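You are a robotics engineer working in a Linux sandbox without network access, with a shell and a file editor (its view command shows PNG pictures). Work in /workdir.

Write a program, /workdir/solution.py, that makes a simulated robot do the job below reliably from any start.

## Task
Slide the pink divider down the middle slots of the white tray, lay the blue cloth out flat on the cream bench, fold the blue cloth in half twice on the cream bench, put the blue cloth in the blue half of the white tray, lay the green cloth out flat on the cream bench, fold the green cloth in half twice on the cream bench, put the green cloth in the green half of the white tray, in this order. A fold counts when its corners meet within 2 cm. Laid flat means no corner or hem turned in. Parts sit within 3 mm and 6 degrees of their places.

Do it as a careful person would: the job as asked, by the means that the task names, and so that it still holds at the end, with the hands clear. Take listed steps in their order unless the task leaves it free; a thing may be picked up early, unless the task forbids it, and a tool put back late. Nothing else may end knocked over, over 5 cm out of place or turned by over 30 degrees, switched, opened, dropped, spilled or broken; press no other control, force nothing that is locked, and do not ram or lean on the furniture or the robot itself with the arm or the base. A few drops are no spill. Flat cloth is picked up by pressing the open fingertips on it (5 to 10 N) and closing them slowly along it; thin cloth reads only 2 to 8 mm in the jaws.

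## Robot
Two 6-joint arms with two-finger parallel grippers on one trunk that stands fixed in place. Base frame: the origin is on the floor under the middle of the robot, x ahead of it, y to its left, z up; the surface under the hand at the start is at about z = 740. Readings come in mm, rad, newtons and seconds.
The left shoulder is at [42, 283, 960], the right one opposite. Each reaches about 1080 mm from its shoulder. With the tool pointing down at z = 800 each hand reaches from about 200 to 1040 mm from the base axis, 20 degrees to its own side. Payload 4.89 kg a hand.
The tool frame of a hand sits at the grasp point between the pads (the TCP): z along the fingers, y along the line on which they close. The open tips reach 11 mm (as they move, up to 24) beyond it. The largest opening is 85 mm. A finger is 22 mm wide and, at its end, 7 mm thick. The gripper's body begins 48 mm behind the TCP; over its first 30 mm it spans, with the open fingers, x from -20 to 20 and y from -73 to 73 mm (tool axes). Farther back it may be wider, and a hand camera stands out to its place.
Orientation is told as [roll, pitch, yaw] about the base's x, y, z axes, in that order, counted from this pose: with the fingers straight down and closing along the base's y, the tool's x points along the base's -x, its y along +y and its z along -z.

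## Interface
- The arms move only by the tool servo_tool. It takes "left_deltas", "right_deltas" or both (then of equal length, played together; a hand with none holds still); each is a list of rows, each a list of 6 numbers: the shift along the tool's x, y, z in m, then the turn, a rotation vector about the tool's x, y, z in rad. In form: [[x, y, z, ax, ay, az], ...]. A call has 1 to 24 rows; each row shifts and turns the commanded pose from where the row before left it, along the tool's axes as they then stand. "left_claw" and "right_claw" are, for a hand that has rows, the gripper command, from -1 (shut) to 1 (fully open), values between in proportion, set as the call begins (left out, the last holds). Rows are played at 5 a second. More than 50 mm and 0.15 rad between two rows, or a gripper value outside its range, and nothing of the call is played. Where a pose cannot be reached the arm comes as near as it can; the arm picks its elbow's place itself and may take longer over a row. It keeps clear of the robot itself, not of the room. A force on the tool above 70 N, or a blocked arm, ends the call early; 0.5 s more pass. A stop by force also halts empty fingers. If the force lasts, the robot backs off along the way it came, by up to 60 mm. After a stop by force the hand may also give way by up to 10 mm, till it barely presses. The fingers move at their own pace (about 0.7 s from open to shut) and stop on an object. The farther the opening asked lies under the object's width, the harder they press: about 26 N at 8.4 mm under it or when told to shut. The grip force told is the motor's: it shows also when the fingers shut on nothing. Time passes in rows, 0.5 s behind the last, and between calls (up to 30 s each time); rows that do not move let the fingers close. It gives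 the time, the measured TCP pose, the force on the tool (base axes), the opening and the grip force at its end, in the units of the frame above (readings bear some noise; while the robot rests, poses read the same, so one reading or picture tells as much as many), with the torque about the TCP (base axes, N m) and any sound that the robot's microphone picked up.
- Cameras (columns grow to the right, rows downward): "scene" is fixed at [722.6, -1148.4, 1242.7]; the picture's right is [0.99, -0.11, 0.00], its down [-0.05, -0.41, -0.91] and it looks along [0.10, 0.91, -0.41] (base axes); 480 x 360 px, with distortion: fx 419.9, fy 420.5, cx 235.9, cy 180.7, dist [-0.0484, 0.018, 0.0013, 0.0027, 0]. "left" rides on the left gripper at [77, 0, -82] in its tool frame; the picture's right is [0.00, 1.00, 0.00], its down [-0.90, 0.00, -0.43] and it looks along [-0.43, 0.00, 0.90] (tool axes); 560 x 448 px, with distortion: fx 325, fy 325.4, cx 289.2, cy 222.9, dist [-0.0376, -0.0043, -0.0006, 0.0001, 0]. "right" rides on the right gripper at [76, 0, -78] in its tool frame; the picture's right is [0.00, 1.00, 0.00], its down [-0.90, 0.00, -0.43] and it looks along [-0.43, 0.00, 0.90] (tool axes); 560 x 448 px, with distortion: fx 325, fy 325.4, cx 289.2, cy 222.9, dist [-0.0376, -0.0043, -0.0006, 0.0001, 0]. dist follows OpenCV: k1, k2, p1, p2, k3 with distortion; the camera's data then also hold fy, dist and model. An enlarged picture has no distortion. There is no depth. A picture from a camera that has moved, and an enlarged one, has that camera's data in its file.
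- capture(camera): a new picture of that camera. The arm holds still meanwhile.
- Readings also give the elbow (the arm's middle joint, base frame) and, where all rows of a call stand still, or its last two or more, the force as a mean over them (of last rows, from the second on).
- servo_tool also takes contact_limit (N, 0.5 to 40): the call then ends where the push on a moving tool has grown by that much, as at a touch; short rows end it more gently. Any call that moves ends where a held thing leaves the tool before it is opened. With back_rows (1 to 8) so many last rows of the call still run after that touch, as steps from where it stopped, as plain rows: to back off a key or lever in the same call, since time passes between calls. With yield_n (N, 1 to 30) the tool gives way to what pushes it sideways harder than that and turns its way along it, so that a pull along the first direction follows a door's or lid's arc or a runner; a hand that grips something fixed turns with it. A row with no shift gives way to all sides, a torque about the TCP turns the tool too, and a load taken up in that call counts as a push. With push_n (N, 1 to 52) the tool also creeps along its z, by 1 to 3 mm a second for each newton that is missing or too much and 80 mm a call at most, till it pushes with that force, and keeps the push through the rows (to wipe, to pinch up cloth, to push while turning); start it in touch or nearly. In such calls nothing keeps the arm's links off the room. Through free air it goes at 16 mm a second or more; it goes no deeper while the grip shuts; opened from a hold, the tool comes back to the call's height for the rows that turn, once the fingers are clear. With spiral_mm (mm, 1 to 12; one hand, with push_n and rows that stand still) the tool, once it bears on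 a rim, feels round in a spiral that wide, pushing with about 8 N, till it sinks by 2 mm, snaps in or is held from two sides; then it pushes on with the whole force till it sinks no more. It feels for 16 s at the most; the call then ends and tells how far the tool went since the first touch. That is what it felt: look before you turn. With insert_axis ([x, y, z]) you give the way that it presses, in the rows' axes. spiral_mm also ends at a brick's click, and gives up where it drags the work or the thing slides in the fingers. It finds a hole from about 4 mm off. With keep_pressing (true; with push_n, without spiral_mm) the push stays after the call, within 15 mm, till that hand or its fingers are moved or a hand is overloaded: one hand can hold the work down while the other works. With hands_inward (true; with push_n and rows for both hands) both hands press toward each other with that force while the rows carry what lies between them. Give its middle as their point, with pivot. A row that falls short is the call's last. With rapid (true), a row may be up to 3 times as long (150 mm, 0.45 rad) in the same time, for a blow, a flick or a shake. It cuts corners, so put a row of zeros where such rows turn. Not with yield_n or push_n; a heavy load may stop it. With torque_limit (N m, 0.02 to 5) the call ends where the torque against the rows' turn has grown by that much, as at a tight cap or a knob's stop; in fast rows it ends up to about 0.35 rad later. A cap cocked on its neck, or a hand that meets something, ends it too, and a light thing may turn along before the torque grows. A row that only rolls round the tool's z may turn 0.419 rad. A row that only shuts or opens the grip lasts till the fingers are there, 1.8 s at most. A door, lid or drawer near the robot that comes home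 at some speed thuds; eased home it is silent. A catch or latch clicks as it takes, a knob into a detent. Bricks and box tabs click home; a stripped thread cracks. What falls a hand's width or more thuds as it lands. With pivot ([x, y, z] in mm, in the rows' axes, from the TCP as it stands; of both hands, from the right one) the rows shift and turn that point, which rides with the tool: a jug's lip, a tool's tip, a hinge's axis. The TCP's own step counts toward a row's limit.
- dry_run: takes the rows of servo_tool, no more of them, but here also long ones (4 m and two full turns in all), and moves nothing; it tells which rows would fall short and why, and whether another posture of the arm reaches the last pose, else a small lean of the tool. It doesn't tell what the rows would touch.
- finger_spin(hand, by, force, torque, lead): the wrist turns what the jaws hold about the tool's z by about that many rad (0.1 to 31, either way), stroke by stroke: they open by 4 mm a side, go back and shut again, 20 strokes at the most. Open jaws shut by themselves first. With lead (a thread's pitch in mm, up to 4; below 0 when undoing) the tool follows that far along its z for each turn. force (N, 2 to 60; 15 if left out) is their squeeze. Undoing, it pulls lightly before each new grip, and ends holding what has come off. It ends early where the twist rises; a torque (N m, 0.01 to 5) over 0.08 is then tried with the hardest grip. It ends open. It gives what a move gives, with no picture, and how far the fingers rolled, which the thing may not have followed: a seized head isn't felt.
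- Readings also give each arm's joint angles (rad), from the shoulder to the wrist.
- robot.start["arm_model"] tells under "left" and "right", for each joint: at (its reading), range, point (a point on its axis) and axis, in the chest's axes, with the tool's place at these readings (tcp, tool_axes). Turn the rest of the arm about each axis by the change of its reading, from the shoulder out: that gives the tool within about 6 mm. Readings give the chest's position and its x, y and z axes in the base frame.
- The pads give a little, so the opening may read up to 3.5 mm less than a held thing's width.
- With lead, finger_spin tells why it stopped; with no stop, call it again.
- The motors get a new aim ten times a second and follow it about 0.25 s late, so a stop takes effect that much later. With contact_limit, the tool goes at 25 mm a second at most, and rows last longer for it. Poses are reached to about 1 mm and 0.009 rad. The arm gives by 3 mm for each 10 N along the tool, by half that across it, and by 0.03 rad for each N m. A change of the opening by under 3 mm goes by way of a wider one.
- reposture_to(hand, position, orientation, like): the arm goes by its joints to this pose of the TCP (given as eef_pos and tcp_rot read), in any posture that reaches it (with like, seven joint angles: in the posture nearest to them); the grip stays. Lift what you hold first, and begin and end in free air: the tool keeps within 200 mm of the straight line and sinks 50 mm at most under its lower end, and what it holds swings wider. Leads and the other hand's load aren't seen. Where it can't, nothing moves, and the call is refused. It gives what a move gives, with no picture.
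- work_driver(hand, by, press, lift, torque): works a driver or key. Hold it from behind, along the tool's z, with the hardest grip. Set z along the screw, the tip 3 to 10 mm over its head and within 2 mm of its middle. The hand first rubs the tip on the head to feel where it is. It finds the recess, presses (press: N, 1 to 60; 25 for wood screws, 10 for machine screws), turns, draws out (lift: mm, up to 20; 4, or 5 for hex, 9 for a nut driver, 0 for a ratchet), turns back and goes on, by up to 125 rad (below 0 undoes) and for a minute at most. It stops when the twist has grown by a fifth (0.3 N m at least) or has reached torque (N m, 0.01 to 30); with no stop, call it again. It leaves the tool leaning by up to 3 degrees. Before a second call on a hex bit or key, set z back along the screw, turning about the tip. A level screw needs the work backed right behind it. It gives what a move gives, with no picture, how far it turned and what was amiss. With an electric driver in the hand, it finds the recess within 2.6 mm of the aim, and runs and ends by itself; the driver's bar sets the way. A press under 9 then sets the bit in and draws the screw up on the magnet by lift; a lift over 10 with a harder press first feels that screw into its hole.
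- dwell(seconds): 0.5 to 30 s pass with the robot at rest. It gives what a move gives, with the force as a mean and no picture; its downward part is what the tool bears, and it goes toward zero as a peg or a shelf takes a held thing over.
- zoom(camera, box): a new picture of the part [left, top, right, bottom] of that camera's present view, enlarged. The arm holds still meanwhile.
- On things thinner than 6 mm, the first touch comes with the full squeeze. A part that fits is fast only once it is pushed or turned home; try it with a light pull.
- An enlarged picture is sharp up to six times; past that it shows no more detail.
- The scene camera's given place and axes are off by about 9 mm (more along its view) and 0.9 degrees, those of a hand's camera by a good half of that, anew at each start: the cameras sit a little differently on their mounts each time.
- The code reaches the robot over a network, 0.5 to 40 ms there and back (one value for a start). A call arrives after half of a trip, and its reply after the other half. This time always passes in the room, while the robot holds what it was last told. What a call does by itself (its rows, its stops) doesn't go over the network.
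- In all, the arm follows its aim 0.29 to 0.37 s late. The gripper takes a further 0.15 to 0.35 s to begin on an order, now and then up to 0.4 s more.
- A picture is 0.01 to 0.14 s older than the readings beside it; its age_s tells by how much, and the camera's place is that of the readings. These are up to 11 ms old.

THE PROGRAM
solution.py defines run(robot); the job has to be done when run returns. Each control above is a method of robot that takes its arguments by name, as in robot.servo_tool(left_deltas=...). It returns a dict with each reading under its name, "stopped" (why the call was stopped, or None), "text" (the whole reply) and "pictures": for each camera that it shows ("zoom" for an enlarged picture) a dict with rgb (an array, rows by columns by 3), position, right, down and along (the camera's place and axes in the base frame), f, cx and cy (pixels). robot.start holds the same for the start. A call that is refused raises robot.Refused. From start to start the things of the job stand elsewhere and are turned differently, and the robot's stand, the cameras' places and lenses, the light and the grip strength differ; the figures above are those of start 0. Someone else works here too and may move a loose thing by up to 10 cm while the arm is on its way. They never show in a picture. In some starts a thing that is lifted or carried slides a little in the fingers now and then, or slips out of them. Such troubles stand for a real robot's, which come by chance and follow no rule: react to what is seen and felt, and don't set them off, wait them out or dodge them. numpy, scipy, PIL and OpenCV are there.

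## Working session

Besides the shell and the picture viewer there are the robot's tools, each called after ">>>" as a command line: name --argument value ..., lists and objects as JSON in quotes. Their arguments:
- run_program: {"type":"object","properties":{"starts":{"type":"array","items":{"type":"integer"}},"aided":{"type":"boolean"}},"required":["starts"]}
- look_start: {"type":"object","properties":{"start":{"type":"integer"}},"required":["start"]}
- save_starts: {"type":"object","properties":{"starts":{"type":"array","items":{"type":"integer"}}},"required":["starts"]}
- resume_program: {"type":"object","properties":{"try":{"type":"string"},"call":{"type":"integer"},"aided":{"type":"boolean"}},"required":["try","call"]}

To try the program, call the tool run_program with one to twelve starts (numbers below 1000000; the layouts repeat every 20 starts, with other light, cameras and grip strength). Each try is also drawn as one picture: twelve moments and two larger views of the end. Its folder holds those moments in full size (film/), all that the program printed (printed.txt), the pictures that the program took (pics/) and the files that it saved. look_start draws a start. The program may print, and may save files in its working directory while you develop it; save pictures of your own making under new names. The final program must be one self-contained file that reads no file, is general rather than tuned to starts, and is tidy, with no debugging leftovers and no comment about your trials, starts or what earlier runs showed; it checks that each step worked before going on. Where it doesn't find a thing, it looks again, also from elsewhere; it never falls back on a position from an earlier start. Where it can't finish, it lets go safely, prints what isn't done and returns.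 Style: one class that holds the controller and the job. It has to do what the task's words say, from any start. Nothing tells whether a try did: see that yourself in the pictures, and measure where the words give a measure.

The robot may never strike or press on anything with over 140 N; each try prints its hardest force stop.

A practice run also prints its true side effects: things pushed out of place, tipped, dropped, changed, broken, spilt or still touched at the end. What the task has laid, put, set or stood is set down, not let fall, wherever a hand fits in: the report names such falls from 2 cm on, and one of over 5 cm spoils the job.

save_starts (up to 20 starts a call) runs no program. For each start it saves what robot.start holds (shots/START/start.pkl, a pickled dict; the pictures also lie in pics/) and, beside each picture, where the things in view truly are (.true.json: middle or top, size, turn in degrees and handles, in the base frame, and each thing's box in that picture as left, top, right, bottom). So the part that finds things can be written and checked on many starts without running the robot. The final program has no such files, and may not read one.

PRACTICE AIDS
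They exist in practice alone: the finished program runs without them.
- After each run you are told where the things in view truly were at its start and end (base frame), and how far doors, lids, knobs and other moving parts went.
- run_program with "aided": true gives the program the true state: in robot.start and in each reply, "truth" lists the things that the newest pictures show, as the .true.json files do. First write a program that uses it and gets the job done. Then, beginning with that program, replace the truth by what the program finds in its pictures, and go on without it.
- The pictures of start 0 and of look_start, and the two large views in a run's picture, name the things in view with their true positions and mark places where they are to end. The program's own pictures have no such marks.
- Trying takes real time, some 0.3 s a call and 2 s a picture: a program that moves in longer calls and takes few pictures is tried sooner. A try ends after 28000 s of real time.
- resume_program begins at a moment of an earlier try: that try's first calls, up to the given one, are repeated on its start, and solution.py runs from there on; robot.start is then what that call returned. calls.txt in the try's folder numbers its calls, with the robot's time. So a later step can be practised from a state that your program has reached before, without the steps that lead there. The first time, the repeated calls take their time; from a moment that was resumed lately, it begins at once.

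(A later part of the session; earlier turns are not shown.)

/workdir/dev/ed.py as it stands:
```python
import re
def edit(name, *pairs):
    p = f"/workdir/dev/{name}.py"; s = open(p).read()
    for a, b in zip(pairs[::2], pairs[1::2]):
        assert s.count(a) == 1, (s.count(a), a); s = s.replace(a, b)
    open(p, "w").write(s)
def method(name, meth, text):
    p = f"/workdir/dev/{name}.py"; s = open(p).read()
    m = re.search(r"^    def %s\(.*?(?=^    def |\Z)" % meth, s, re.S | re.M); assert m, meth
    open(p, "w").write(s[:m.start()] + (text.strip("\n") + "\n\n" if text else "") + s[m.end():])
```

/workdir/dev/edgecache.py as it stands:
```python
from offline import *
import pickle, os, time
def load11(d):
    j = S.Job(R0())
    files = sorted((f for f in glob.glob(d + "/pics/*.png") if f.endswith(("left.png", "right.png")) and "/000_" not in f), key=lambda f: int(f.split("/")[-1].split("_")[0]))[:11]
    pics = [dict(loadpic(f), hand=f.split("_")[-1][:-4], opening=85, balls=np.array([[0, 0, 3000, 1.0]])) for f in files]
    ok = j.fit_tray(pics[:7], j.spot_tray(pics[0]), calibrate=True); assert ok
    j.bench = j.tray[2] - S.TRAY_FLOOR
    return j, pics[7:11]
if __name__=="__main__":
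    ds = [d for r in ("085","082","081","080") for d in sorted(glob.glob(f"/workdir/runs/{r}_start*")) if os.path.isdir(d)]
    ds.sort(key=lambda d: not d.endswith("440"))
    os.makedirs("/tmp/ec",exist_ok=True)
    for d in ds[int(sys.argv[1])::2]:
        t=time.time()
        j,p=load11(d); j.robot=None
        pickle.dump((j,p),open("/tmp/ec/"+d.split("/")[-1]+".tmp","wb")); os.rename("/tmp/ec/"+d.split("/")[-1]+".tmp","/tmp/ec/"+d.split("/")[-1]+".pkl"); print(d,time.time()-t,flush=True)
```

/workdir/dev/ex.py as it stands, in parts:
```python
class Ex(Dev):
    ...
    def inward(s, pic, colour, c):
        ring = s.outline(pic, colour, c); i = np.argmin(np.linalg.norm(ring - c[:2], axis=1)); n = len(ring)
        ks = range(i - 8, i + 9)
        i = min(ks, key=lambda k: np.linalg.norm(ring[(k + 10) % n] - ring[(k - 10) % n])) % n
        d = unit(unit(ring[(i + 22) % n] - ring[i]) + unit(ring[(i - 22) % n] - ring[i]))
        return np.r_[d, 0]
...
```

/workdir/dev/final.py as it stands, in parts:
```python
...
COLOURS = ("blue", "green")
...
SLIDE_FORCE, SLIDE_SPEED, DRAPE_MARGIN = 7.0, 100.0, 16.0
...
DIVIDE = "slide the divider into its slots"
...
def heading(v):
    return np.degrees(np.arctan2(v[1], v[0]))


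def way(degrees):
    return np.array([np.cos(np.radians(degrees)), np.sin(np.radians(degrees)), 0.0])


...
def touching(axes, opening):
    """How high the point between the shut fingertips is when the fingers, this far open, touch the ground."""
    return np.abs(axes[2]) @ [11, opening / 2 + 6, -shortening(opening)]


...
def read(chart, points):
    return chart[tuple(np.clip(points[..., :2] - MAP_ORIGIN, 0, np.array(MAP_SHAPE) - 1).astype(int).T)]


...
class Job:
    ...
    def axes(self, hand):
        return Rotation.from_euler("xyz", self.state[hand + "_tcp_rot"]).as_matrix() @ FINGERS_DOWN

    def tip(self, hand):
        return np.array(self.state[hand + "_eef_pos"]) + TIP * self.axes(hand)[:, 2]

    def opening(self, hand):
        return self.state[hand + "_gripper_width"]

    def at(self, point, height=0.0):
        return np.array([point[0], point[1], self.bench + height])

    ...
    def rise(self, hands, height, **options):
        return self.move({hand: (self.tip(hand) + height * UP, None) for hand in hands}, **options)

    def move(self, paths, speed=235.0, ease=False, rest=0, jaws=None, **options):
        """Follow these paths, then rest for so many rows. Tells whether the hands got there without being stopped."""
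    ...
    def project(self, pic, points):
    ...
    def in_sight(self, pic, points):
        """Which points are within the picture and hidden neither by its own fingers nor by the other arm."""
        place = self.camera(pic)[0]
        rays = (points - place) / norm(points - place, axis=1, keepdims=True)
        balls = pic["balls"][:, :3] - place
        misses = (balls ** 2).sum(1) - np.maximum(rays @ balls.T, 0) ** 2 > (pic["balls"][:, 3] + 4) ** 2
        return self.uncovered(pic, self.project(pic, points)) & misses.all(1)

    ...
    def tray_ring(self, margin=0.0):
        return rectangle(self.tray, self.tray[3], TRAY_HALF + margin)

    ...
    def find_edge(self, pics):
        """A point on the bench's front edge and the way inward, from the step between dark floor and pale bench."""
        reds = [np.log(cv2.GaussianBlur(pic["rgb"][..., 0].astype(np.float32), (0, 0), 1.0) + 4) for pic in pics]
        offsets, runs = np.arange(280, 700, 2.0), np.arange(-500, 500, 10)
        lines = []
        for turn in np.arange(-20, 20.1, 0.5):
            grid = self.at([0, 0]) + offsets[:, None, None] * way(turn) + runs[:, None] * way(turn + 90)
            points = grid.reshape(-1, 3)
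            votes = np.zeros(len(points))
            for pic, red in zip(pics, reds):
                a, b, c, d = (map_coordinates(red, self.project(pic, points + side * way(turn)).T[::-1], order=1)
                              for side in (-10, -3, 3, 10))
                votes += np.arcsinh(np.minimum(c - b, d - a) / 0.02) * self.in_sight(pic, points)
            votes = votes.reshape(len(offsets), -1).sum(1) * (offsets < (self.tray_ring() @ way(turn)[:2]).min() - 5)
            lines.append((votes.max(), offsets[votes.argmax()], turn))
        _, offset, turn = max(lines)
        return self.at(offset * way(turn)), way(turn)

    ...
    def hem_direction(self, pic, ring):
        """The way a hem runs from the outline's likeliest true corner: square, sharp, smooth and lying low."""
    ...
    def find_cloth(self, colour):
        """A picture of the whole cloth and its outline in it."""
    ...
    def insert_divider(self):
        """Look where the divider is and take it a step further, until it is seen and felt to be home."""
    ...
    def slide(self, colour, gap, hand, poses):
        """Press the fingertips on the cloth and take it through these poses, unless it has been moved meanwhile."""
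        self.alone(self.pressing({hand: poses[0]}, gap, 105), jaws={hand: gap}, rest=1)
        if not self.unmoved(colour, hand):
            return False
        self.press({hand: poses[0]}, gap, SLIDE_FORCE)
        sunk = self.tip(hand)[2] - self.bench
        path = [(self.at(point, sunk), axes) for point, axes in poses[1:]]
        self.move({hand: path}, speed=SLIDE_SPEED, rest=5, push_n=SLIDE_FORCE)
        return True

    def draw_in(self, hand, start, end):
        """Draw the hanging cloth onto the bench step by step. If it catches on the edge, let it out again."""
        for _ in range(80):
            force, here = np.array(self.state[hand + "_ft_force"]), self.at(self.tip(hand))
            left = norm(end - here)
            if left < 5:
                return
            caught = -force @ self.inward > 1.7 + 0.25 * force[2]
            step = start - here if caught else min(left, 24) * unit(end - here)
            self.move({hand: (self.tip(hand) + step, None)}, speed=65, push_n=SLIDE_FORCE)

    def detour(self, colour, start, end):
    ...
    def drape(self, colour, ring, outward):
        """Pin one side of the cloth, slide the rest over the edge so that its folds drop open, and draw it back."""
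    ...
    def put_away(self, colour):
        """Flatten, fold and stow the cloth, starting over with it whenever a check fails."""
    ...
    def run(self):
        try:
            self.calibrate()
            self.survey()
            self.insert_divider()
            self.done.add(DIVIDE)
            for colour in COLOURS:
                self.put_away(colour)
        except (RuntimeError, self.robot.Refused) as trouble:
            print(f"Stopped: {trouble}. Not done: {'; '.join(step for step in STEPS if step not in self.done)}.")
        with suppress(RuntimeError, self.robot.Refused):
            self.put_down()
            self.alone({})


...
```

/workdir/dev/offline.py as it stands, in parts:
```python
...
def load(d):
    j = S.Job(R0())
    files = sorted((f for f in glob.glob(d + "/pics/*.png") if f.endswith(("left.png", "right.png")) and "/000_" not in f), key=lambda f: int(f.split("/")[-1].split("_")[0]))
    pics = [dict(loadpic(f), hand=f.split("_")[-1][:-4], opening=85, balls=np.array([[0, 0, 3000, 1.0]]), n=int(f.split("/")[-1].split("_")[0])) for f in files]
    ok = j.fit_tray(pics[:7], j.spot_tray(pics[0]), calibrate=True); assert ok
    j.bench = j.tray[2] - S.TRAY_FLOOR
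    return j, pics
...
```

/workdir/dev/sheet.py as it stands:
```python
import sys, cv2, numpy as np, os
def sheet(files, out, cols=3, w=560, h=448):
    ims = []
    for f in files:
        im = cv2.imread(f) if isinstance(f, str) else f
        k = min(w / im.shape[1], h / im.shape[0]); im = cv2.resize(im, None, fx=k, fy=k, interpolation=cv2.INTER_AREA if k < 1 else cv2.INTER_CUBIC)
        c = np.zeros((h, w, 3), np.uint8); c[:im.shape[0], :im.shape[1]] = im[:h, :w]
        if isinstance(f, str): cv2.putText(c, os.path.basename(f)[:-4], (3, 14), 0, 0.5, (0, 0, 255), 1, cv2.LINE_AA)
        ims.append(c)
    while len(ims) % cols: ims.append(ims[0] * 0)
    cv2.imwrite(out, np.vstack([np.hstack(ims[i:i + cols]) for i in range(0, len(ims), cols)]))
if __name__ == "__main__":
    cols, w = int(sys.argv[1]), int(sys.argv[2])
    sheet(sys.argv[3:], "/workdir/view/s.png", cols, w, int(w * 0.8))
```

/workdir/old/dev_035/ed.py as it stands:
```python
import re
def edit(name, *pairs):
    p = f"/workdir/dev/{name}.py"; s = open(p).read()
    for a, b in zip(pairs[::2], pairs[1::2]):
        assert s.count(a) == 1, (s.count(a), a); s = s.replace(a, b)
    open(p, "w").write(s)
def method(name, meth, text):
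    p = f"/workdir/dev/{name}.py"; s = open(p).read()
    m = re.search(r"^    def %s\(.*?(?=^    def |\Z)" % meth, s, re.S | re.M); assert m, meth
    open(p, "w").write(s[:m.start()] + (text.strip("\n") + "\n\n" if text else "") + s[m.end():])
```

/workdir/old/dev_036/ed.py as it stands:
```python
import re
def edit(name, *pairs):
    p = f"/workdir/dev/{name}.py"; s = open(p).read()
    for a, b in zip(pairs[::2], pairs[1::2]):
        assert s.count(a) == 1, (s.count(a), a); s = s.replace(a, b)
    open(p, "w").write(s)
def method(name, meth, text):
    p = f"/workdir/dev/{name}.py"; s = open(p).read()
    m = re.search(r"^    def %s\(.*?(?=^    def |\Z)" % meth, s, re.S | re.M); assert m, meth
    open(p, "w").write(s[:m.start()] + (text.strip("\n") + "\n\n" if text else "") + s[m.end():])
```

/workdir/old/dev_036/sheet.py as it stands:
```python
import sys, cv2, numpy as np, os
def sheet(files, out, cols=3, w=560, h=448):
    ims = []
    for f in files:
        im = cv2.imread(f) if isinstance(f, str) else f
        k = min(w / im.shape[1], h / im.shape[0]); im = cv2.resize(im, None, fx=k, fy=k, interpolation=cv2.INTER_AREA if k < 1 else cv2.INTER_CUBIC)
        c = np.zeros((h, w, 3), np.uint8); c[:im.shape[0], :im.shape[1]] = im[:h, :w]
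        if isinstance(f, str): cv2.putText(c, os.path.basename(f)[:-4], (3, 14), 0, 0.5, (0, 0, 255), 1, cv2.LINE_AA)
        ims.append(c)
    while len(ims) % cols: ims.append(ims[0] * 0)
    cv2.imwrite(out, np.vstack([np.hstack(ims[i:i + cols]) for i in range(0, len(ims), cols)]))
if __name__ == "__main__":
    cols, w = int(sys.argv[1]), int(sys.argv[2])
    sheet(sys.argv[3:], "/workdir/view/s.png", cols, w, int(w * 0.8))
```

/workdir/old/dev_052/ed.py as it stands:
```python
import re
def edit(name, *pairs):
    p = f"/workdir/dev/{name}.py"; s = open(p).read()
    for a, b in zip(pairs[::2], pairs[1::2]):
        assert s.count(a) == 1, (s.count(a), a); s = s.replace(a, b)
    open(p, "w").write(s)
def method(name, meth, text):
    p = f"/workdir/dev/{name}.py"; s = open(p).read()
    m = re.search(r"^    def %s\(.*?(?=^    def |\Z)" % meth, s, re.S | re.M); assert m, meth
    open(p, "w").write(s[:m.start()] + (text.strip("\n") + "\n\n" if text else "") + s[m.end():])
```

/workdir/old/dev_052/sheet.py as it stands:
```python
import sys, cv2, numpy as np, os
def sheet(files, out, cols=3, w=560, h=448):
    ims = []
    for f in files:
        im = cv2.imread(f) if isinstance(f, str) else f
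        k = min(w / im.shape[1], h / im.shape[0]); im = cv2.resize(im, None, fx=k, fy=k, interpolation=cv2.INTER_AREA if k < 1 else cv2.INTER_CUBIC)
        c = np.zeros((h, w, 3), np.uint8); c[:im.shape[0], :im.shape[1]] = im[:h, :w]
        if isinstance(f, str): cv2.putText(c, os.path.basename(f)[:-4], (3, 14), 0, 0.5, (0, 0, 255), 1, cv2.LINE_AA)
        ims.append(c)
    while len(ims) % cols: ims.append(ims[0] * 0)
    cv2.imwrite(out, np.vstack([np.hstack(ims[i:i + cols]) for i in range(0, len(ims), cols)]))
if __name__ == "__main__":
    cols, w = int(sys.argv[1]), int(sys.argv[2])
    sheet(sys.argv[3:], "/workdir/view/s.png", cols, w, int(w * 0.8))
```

View /workdir/view/s.png

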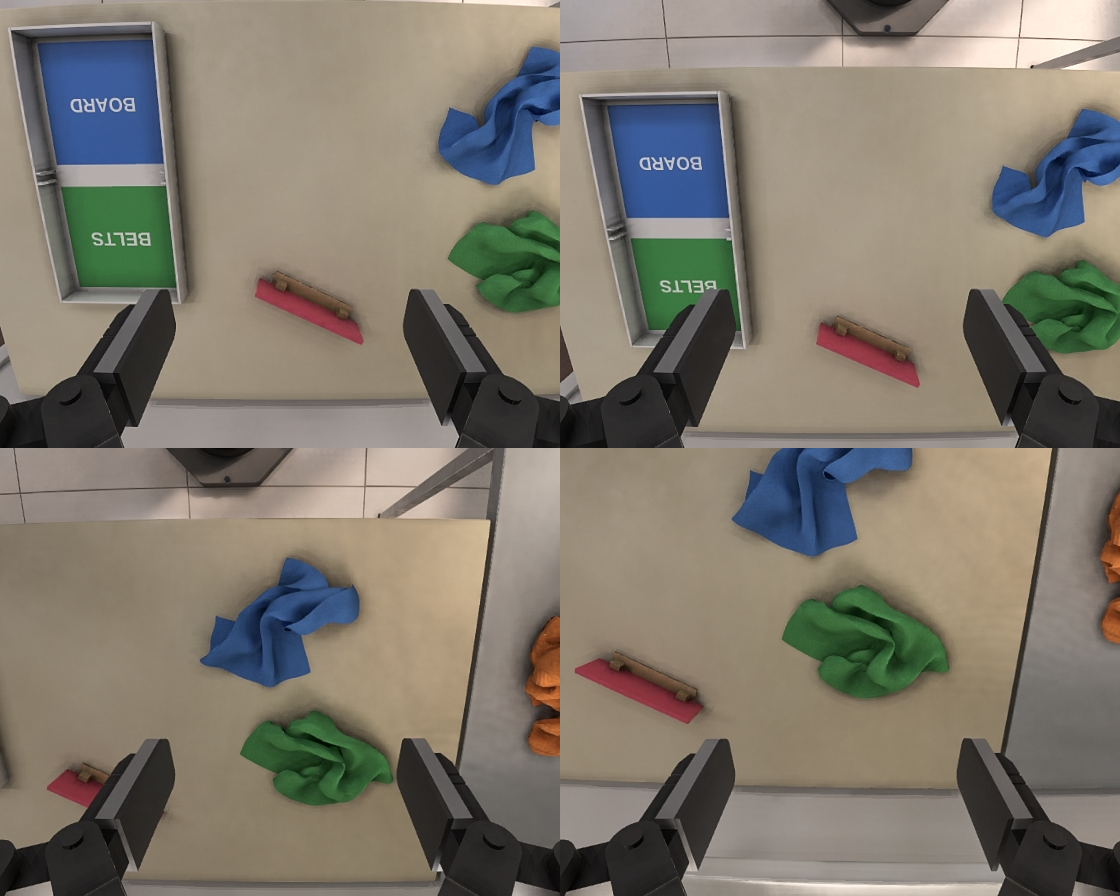

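```bash
cd /workdir/dev; export OMP_NUM_THREADS=1 OPENBLAS_NUM_THREADS=1
sed -i 's/("085","082","081","080")/("084","075","069","066","064","059")/; s/j,p=load11(d); j.robot=None/try: j,p=load11(d); j.robot=None\n        except Exception as e: print("skip",d); continue/' edgecache.py
timeout 60 python edgecache.py 0 > /tmp/ec0.log 2>&1 & timeout 60 python edgecache.py 1 > /tmp/ec1.log 2>&1; wait
ls /tmp/ec | wc -l
cat > edgetest.py <<'E'
from offline import *
from final import way, map_coordinates
import pickle
for f in sorted(glob.glob("/tmp/ec/*.pkl"))[::-1][int(sys.argv[1])::2]:
    j,pics=pickle.load(open(f,"rb"))
    logs=[np.log(cv2.GaussianBlur(p["rgb"].astype(np.float32),(0,0),1.0)+4) for p in pics]
    offsets, runs = np.arange(280, 520, 2.0), np.arange(-500, 500, 10)
    res={k:[] for k in ("red","absred","yel")}
    for turn in (-1,-.5,0,.5,1):
        grid = j.at([0, 0]) + offsets[:, None, None] * way(turn) + runs[:, None] * way(turn + 90)
        points = grid.reshape(-1, 3)
        v={k:np.zeros(len(points)) for k in res}
        for pic,l in zip(pics[:3],logs):
            uvs=[j.project(pic, points + side * way(turn)).T[::-1] for side in (-10,-3,3,10)]
            ok=j.in_sight(pic,points)
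            a,b,c,d=(map_coordinates(l[...,0],uv,order=1) for uv in uvs)
            v["red"]+=np.arcsinh(np.minimum(c-b,d-a)/0.02)*ok
            v["absred"]+=np.arcsinh(np.maximum(np.minimum(c-b,d-a),np.minimum(b-c,a-d))/0.02)*ok
            y=l@np.float32([.5,.5,-1])
            a,b,c,d=(map_coordinates(y,uv,order=1) for uv in uvs)
            v["yel"]+=np.arcsinh(np.minimum(c-b,d-a)/0.02)*ok
        for k in res:
            res[k].append(v[k].reshape(len(offsets),-1).sum(1)*(offsets < (j.tray_ring() @ way(turn)[:2]).min() - 5))
    out=f[8:-4]
    for k in res:
        r=np.array(res[k]); t,o=np.unravel_index(r.argmax(),r.shape)
        second=r[:,abs(offsets-offsets[o])>8].max()
        out+=f" | {offsets[o]:.0f} {(t-2)/2:+.1f} {r.max():4.0f}/{second:3.0f}"
    print(out,flush=True)
E
python edgetest.py 0 > /tmp/e0 & python edgetest.py 1 > /tmp/e1; wait; sort /tmp/e0 /tmp/e1
```

```text
118
059_start224 | 456 +0.0  495/110 | 456 +0.0  500/177 | 454 +0.0  397/ 86
059_start225 | 454 +0.0  628/103 | 454 +0.0  671/160 | 454 +0.0  519/ 96
059_start226 | 456 +0.5  643/126 | 456 +0.5  703/194 | 454 +0.5  385/120
059_start227 | 454 +0.0  468/ 39 | 454 +0.0  521/176 | 452 +0.0  251/ 77
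059_start228 | 454 +0.0  489/ 70 | 454 +0.0  496/199 | 454 +0.0  313/ 66
059_start229 | 454 +0.0  316/ 50 | 454 +0.0  337/135 | 454 +0.0  344/ 60
059_start230 | 454 +0.0  599/ 53 | 454 +0.5  774/164 | 452 +0.5  507/160
059_start231 | 454 +0.0  505/ 87 | 454 +0.0  508/144 | 454 +0.0  335/ 68
059_start232 | 454 +0.0  301/ 32 | 454 +0.0  335/157 | 454 +0.0  310/ 51
059_start233 | 456 +0.0  542/145 | 456 +0.0  549/172 | 454 +0.0  374/127
059_start234 | 456 +0.0  519/127 | 456 +0.0  523/174 | 454 +0.0  344/ 65
059_start235 | 454 -0.5  409/ -0 | 456 +0.0  415/189 | 456 +0.0  341/ 81
064_start236 | 454 +0.0  495/ 99 | 454 +0.0  499/149 | 452 +0.5  349/114
064_start237 | 456 +0.0  679/118 | 456 +0.0  682/180 | 454 +0.0  409/103
064_start238 | 454 +0.0  367/ 82 | 454 +0.0  422/140 | 452 +0.0  302/ 90
064_start239 | 454 -0.5  467/ 72 | 456 +0.5  485/186 | 452 +0.5  346/102
064_start240 | 456 +0.0  584/ 67 | 456 +0.0  592/211 | 454 +0.5  366/ 81
064_start241 | 454 -0.5  440/  1 | 456 +0.0  495/174 | 454 +0.5  276/109
064_start242 | 454 +0.0  444/ 40 | 454 +0.0  449/126 | 454 +0.0  212/ 78
064_start243 | 454 +0.0  499/ 31 | 454 +0.0  502/145 | 452 +0.0  300/ 81
064_start244 | 456 +0.5  468/165 | 456 +0.5  474/210 | 454 +0.5  371/146
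064_start245 | 454 +0.0  391/ 20 | 454 +0.0  401/146 | 454 +0.5  407/125
064_start246 | 454 +0.0  516/105 | 454 +0.0  523/197 | 452 +0.5  323/ 91
064_start247 | 456 +0.0  473/ 35 | 456 +0.0  479/173 | 454 +0.0  364/ 61
066_start248 | 456 +0.0  336/ 99 | 456 +0.5  511/147 | 456 +0.0  408/ 84
066_start249 | 454 +0.0  549/ 34 | 454 +0.0  562/156 | 454 +0.0  417/116
066_start250 | 454 +0.0  606/ 41 | 454 +0.0  664/144 | 454 +0.0  533/106
066_start251 | 456 +0.0  461/ 65 | 456 +0.0  464/150 | 454 +0.5  329/ 99
066_start252 | 454 +0.0  360/ 27 | 454 +0.0  368/134 | 454 +0.0  325/ 59
066_start253 | 456 +0.0  462/ 89 | 456 +0.0  486/136 | 456 +0.0  439/107
066_start254 | 454 +0.0  710/122 | 454 +0.0  716/169 | 454 +0.0  288/ 91
066_start255 | 456 +0.5  409/ 99 | 458 +0.5  443/232 | 454 +0.5  272/111
066_start256 | 454 +0.0  660/ 75 | 454 +0.0  712/185 | 454 +0.5  492/140
066_start257 | 454 +0.0  525/104 | 454 +0.0  530/153 | 450 +1.0  217/ 73
066_start258 | 454 -0.5  325/ 30 | 456 +0.0  401/135 | 454 +0.0  341/114
066_start259 | 452 -0.5  377/ 63 | 454 +0.0  476/133 | 454 +0.0  522/115
069_start312 | 456 +0.0  549/114 | 456 +0.0  552/198 | 452 +1.0  219/ 92
069_start313 | 454 +0.0  443/ 96 | 454 +0.0  449/141 | 452 +0.0  334/ 61
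069_start314 | 454 -0.5  490/  5 | 454 -0.5  493/185 | 454 +0.0  397/102
069_start315 | 454 +0.0  456/109 | 454 +0.0  458/160 | 452 +0.0  324/ 68
069_start316 | 454 +0.0  713/ 67 | 454 +0.0  717/170 | 454 +0.0  508/109
069_start317 | 456 +0.0  521/133 | 456 +0.0  522/177 | 454 +0.5  326/102
069_start318 | 454 +0.0  802/ 57 | 454 +0.0  802/178 | 452 +0.0  483/174
069_start319 | 454 -0.5  351/ 36 | 454 -0.5  356/129 | 454 +0.0  359/ 88
069_start320 | 454 +0.0  454/  6 | 454 +0.0  500/182 | 448 +1.0   99/ 24
069_start321 | 456 +0.0  486/118 | 456 +0.0  492/145 | 454 +0.0  346/ 65
069_start323 | 454 +0.0  500/ 58 | 454 +0.0  506/149 | 454 +0.0  354/ 74
069_start324 | 454 +0.0  407/ 75 | 458 +0.5  486/273 | 454 +0.0  415/134
075_start1003 | 452 -0.5  408/ 69 | 454 +0.5  521/194 | 452 +0.5  210/ 51
075_start1008 | 456 +0.0  485/135 | 458 +0.5  600/261 | 454 +0.0  319/145
075_start1015 | 454 -0.5  312/ 65 | 456 +0.5  341/154 | 454 +0.0  353/ 68
075_start239 | 454 +0.0  488/ 85 | 454 +0.0  491/161 | 452 +0.0  329/ 62
075_start248 | 454 -0.5  322/ 52 | 456 +0.5  486/147 | 454 +0.5  420/122
075_start254 | 454 +0.0  743/156 | 454 +0.0  749/161 | 452 +0.5  362/145
075_start267 | 454 +0.0  540/ 57 | 456 +0.0  625/176 | 454 +0.0  513/108
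075_start318 | 454 +0.0  801/ 90 | 454 +0.0  801/176 | 452 +0.0  482/169
075_start320 | 454 +0.0  440/ 12 | 454 +0.0  482/177 | 448 +1.0  115/ 26
075_start323 | 456 +0.0  544/139 | 456 +0.0  550/191 | 452 +0.0  349/ 91
080_start400 | 456 +0.0  687/139 | 456 +0.0  687/194 | 454 +0.0  406/ 95
080_start401 | 456 +0.0  772/130 | 456 +0.0  776/194 | 454 +0.0  459/121
080_start403 | 454 +0.0  649/ 79 | 454 +0.0  672/151 | 452 +0.5  428/156
080_start404 | 454 -0.5  398/ 48 | 454 +0.0  468/149 | 454 +0.0  363/123
080_start405 | 454 -0.5  413/ 73 | 454 -0.5  414/134 | 452 +0.0  317/ 90
080_start406 | 452 +0.0  293/ 17 | 454 +0.0  306/133 | 454 +0.0  340/ 64
080_start407 | 454 +0.0  625/135 | 454 +0.0  632/171 | 452 +0.5  446/159
080_start408 | 454 +0.0  382/ 49 | 454 +0.0  448/141 | 452 +0.5  240/ 85
080_start409 | 454 +0.0  508/ 90 | 454 +0.0  514/141 | 452 +0.5  326/ 94
080_start410 | 456 +0.0  579/147 | 456 +0.5  580/212 | 454 +0.5  251/119
080_start411 | 454 -0.5  305/ 15 | 454 +0.0  316/138 | 454 +0.0  352/ 65
080_start412 | 454 +0.0  601/ 71 | 454 +0.0  603/186 | 452 +0.0  311/ 65
081_start413 | 454 -0.5  648/102 | 454 +0.0  673/148 | 452 +0.0  502/158
081_start414 | 454 +0.0  773/102 | 454 +0.0  778/138 | 454 +0.0  435/108
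081_start415 | 456 +0.0  666/143 | 456 +0.0  672/181 | 454 +0.5  497/114
081_start416 | 456 +0.5  426/ 72 | 456 +0.5  564/232 | 454 +0.5  477/134
081_start417 | 454 +0.5  624/ 92 | 456 +0.0  649/210 | 454 +0.5  464/131
081_start418 | 454 +0.0  478/ 39 | 454 +0.0  482/178 | 454 +0.0  358/ 85
081_start419 | 454 +0.0  550/ 48 | 454 +0.0  555/205 | 452 +0.0  340/ 66
081_start420 | 456 +0.0  508/154 | 456 +0.0  515/200 | 454 +0.5  403/132
081_start421 | 454 +0.0  470/ 71 | 454 +0.0  474/159 | 452 +0.5  244/ 58
081_start422 | 456 +0.0  439/153 | 456 +1.0  446/171 | 454 +0.5  386/119
081_start423 | 454 -0.5  513/ 25 | 456 +0.5  538/172 | 450 +1.0  239/116
081_start424 | 454 -0.5  399/ 68 | 456 +0.5  523/158 | 450 +1.0  244/207
082_start425 | 456 +0.0  679/158 | 456 +0.0  679/187 | 454 +0.5  464/100
082_start426 | 454 +0.0  505/ 67 | 454 +0.0  505/148 | 450 +1.0  157/ 41
082_start427 | 454 +0.0  478/ 73 | 454 +0.0  484/153 | 452 +0.0  323/ 80
082_start428 | 456 +0.0  666/167 | 456 +0.0  671/184 | 454 +0.5  456/120
082_start429 | 454 +0.0  485/105 | 454 +0.0  487/184 | 452 +0.5  268/104
082_start430 | 456 +0.0  678/105 | 456 +0.0  743/172 | 454 +0.5  405/130
082_start431 | 456 +0.0  490/107 | 456 +0.0  496/145 | 454 +0.0  341/ 70
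082_start432 | 454 +0.0  660/ 63 | 454 +0.0  676/160 | 452 +0.5  499/159
082_start433 | 454 +0.0  356/ 42 | 454 +0.0  366/167 | 454 +0.0  327/ 71
082_start434 | 456 +0.0  754/130 | 456 +0.0  761/204 | 454 +0.5  424/126
082_start435 | 456 +0.0  624/146 | 456 +0.0  643/189 | 452 +0.5  354/162
082_start436 | 456 +0.0  501/127 | 456 +0.0  506/177 | 454 +0.5  265/ 57
084_start600 | 454 +0.0  512/ 41 | 458 +0.5  523/257 | 454 +0.5  350/124
084_start601 | 454 -0.5  499/  0 | 454 +0.0  506/213 | 454 +0.0  365/ 93
084_start602 | 454 -0.5  592/ 71 | 454 +0.0  624/140 | 452 +0.5  418/184
084_start603 | 454 +0.0  672/100 | 454 +0.0  672/175 | 454 +0.0  509/ 91
084_start604 | 454 +0.0  494/ 55 | 454 +0.0  502/176 | 454 +0.0  339/ 64
084_start605 | 456 +0.0  466/ 23 | 456 +0.0  472/164 | 454 +0.0  325/ 71
084_start606 | 454 +0.0  515/ 23 | 454 +0.0  519/178 | 454 +0.0  354/ 58
084_start607 | 456 +0.0  488/123 | 456 +0.0  496/181 | 454 +0.5  448/119
084_start608 | 454 +0.0  489/ 89 | 454 +0.0  495/157 | 454 +0.0  315/ 68
084_start609 | 454 +0.0  233/ 68 | 454 +0.0  317/173 | 452 +1.0  228/109
084_start610 | 454 +0.0  481/103 | 454 +0.0  482/147 | 452 +0.5  306/ 90
084_start611 | 454 +0.0  411/  4 | 456 +0.5  477/198 | 454 +0.0  348/ 65
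085_start437 | 456 +0.0  661/ 89 | 456 +0.0  719/202 | 454 +0.5  326/127
085_start438 | 454 +0.5  369/114 | 454 +0.5  374/150 | 454 +0.5  340/ 79
085_start439 | 454 +0.0  539/ 34 | 454 +0.0  681/172 | 454 +0.5  493/148
085_start440 | 420 +0.5   96/ 45 | 454 +0.5  238/153 | 454 +0.0  348/ 70
085_start441 | 454 -0.5  471/ 44 | 458 +0.5  554/219 | 452 +0.5  239/ 64
085_start442 | 452 +0.0  239/ 82 | 454 +0.0  316/147 | 454 +0.0  335/ 51
085_start443 | 454 +0.5  541/  2 | 454 +0.5  706/157 | 454 +0.5  501/117
085_start444 | 454 +0.0  493/ 83 | 454 +0.5  516/180 | 452 +0.5  325/103
085_start445 | 456 +0.0  517/141 | 456 +0.0  525/180 | 456 +0.5  379/ 89
085_start446 | 452 -0.5  567/ 18 | 454 +0.0  712/133 | 452 +0.0  537/152
085_start447 | 454 +0.0  492/ 33 | 454 +0.0  497/155 | 452 +0.0  327/ 64
085_start448 | 454 +0.0  521/120 | 454 +0.0  525/174 | 448 +1.0  147/ 38
```

```bash
cd /workdir/dev; export OMP_NUM_THREADS=1 OPENBLAS_NUM_THREADS=1
sed -n 95,103p final.py
python - <<'E'
from ed import *
edit("final",
'''        """A point on the bench's front edge and the way inward, from the step between dark floor and pale bench."""
        reds = [np.log(cv2.GaussianBlur(pic["rgb"][..., 0].astype(np.float32), (0, 0), 1.0) + 4) for pic in pics]
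''',
'''        """A point on the bench's front edge and the way inward. The bench is paler or yellower than the floor."""
        logs = [np.log(cv2.GaussianBlur(pic["rgb"].astype(np.float32), (0, 0), 1.0) + 4) for pic in pics]
        cues = [(log[..., 0], log @ np.array([0.5, 0.5, -1.0])) for log in logs]
''',
'''            votes = np.zeros(len(points))
            for pic, red in zip(pics, reds):
                a, b, c, d = (map_coordinates(red, self.project(pic, points + side * way(turn)).T[::-1], order=1)
                              for side in (-10, -3, 3, 10))
                votes += np.arcsinh(np.minimum(c - b, d - a) / 0.02) * self.in_sight(pic, points)
            votes = votes.reshape(len(offsets), -1).sum(1) * (offsets < (self.tray_ring() @ way(turn)[:2]).min() - 5)
''',
'''            votes = np.zeros((2, len(points)))
            for pic, charts in zip(pics, cues):
                pixels = [self.project(pic, points + side * way(turn)).T[::-1] for side in (-10, -3, 3, 10)]
                a, b, c, d = (np.array([map_coordinates(chart, uv, order=1) for chart in charts]) for uv in pixels)
                votes += np.arcsinh(np.minimum(c - b, d - a) / 0.02) * self.in_sight(pic, points)
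            votes = votes.reshape(2, len(offsets), -1).sum(2).clip(0).sum(0)
            votes *= offsets < (self.tray_ring() @ way(turn)[:2]).min() - 5
''',
'''        self.move({hand: path}, speed=SLIDE_SPEED, rest=5, push_n=SLIDE_FORCE)
        return True
''',
'''        self.rub(hand, path, speed=SLIDE_SPEED, rest=5)
        return True

    def rub(self, hand, path, **options):
        """Follow this path with the fingertips pressed down, checking that they still stand on the bench."""
        arrived = self.move({hand: path}, push_n=SLIDE_FORCE, **options)
        sunk = self.bench + touching(self.axes(hand), self.opening(hand)) - self.tip(hand)[2]
        if not arrived or sunk > 15:
            self.rise([hand], sunk + 70)
            raise RuntimeError("the fingers did not slide freely on the bench")
''',
'''            self.move({hand: (self.tip(hand) + step, None)}, speed=65, push_n=SLIDE_FORCE)
''',
'''            self.rub(hand, (self.tip(hand) + step, None), speed=65)
''')
E
cat > edgetest2.py <<'E'
from offline import *
import pickle,time
fs=sorted(glob.glob("/tmp/ec/*.pkl"))[::-1]
hard=("440","448","442","441","609","424","423","426","320","312","257","324","255","1008","600","406","411","232","446","602")
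fs.sort(key=lambda f: not f[:-4].endswith(hard))
for f in fs[int(sys.argv[1])::2]:
    j,pics=pickle.load(open(f,"rb")); t=time.time()
    e,w=j.find_edge(pics); print(f[17:-4],round(e[0]),round(S.heading(w),1),end=" | ",flush=True)
E
timeout 50 python edgetest2.py 0 > /tmp/e0 & timeout 50 python edgetest2.py 1 > /tmp/e1; wait; cat /tmp/e0 /tmp/e1; echo; awk 'length>120' final.py; ls /workdir/runs/085_start441; grep -m3 push_n /workdir/runs/085_start441/calls.txt | cut -c1-400
```

```text
def shortening(opening):
    """How far the fingertips draw back as the jaws open."""
    return 57 - np.sqrt(57 ** 2 - max(opening / 2 - 6, 0) ** 2)


def touching(axes, opening):
    """How high the point between the shut fingertips is when the fingers, this far open, touch the ground."""
    return np.abs(axes[2]) @ [11, opening / 2 + 6, -shortening(opening)]

448 454 0.0 | 442 454 0.0 | 440 454 0.0 | 602 454 0.0 | 426 454 0.0 | 423 454 0.0 | 406 454 0.0 | 1008 454 0.0 | 320 452 0.0 | 257 454 0.0 | 232 454 0.0 | 445 456 0.0 | 443 454 0.5 | 438 454 0.5 | 446 454 0.0 | 441 454 0.0 | 609 454 0.0 | 600 454 0.0 | 424 454 0.0 | 411 454 0.0 | 320 452 0.0 | 324 454 0.0 | 312 454 0.0 | 255 456 0.5 | 447 454 0.0 | 444 452 0.0 | 439 454 0.0 | 437 456 0.0 | 
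calls.txt
film
film.png
pics
printed.txt
solution.py
```

```bash
cd /workdir/runs; sed -n 60,75p 085_start441/calls.txt | cut -c1-250; grep -ci stop 085_start441/calls.txt 085_start440/calls.txt; cd ../dev; cp final.py old/final_086.py 2>/dev/null || cp final.py ../old/final_086.py
python - <<'E'
s=open('final.py').read()
s=s.replace('''            self.insert_divider()
            self.done.add(DIVIDE)
            for colour in COLOURS:
                self.put_away(colour)
''','''            print(self.edge, self.inward)
            self.insert_divider()
            pic, ring = self.find_cloth("blue")
            self.drape("blue", ring, self.hem_direction(pic, ring))
            return
''').replace('''        if not arrived or sunk > 15:''','''        print(arrived, round(sunk, 1))
        if not arrived or sunk > 15:''')
open('../solution.py','w').write(s)
E
```

```text
60 97.0 s capture
61 98.4 s servo_tool
62 99.6 s servo_tool
63 100.6 s servo_tool
64 106.1 s servo_tool
65 108.1 s servo_tool
66 109.1 s servo_tool
67 110.1 s servo_tool
68 111.1 s servo_tool
69 112.1 s servo_tool
70 113.2 s servo_tool
71 114.2 s servo_tool
72 115.2 s servo_tool
73 116.2 s servo_tool
74 117.2 s servo_tool
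75 118.2 s servo_tool
085_start441/calls.txt:0
085_start440/calls.txt:0
```

>>> run_program --starts '[440]'

```text
start 440: the program ran to its end; ended at 130 s after 79 calls; force stops 0; side effects: none; picture: runs/086_start440/film.png
truly, at the start (base frame, mm): pink divider middle [882.0, -98.0, 769.0], turned -117.0 degrees; blue cloth middle [591.0, 192.0, 758.0], its own corners [[541.0, 289.0, 742.0], [538.0, 195.0, 741.0], [585.0, 93.0, 741.0], [669.0, 233.0, 742.0]], 31% lying open; cream bench top [768.0, -76.0, 740.0], turned -90.0 degrees; blue half of the white tray top [582.0, -386.0, 743.0], turned -90.0 degrees; green cloth middle [808.0, 244.0, 755.0], its own corners [[793.0, 214.0, 745.0], [809.0, 119.0, 741.0], [855.0, 172.0, 741.0], [855.0, 356.0, 741.0]], 37% lying open; green half of the white tray top [774.0, -386.0, 743.0], turned -90.0 degrees; white cloth tray middle [678.0, -386.0, 758.0], turned -90.0 degrees
truly, at the end (base frame, mm): pink divider middle [678.0, -385.0, 769.0], turned -90.0 degrees; blue cloth middle [628.0, -105.0, 741.0], its own corners [[546.0, 65.0, 743.0], [453.0, -186.0, 741.0], [702.0, -267.0, 741.0], [791.0, -28.0, 742.0]], 94% lying open; cream bench top [768.0, -76.0, 740.0], turned -90.0 degrees; blue half of the white tray top [582.0, -386.0, 743.0], turned -90.0 degrees; green cloth middle [808.0, 244.0, 755.0], its own corners [[793.0, 214.0, 745.0], [809.0, 119.0, 741.0], [855.0, 172.0, 741.0], [855.0, 356.0, 741.0]], 37% lying open; green half of the white tray top [774.0, -385.0, 743.0], turned -90.0 degrees; wooden stand middle [882.0, -98.0, 749.0], turned -117.0 degrees; white cloth tray middle [678.0, -385.0, 758.0], turned -90.0 degrees; orange club t-shirt middle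 [671.0, 648.0, 785.0], its own corners (two of the hem, then the upper outer ends) [[630.0, 577.0, 742.0], [657.0, 615.0, 741.0], [790.0, 589.0, 745.0], [702.0, 582.0, 744.0]], the middle of its top edge [697.0, 645.0, 841.0], 14% lying open
[453.98271307   3.96184712 739.30014752] [0.99996192 0.00872654 0.        ]
True -2.0
True -2.1
True -2.2
True -2.0
True -2.3
True -2.1
True -2.0
True -2.2
True -2.0
True -2.2
True -1.8
True -2.1
True -2.1
True -1.9
```

```bash
cd /workdir; cp dev/final.py solution.py; python -m pyflakes solution.py 2>&1 | head
```

```text
python3.13: No module named pyflakes
```

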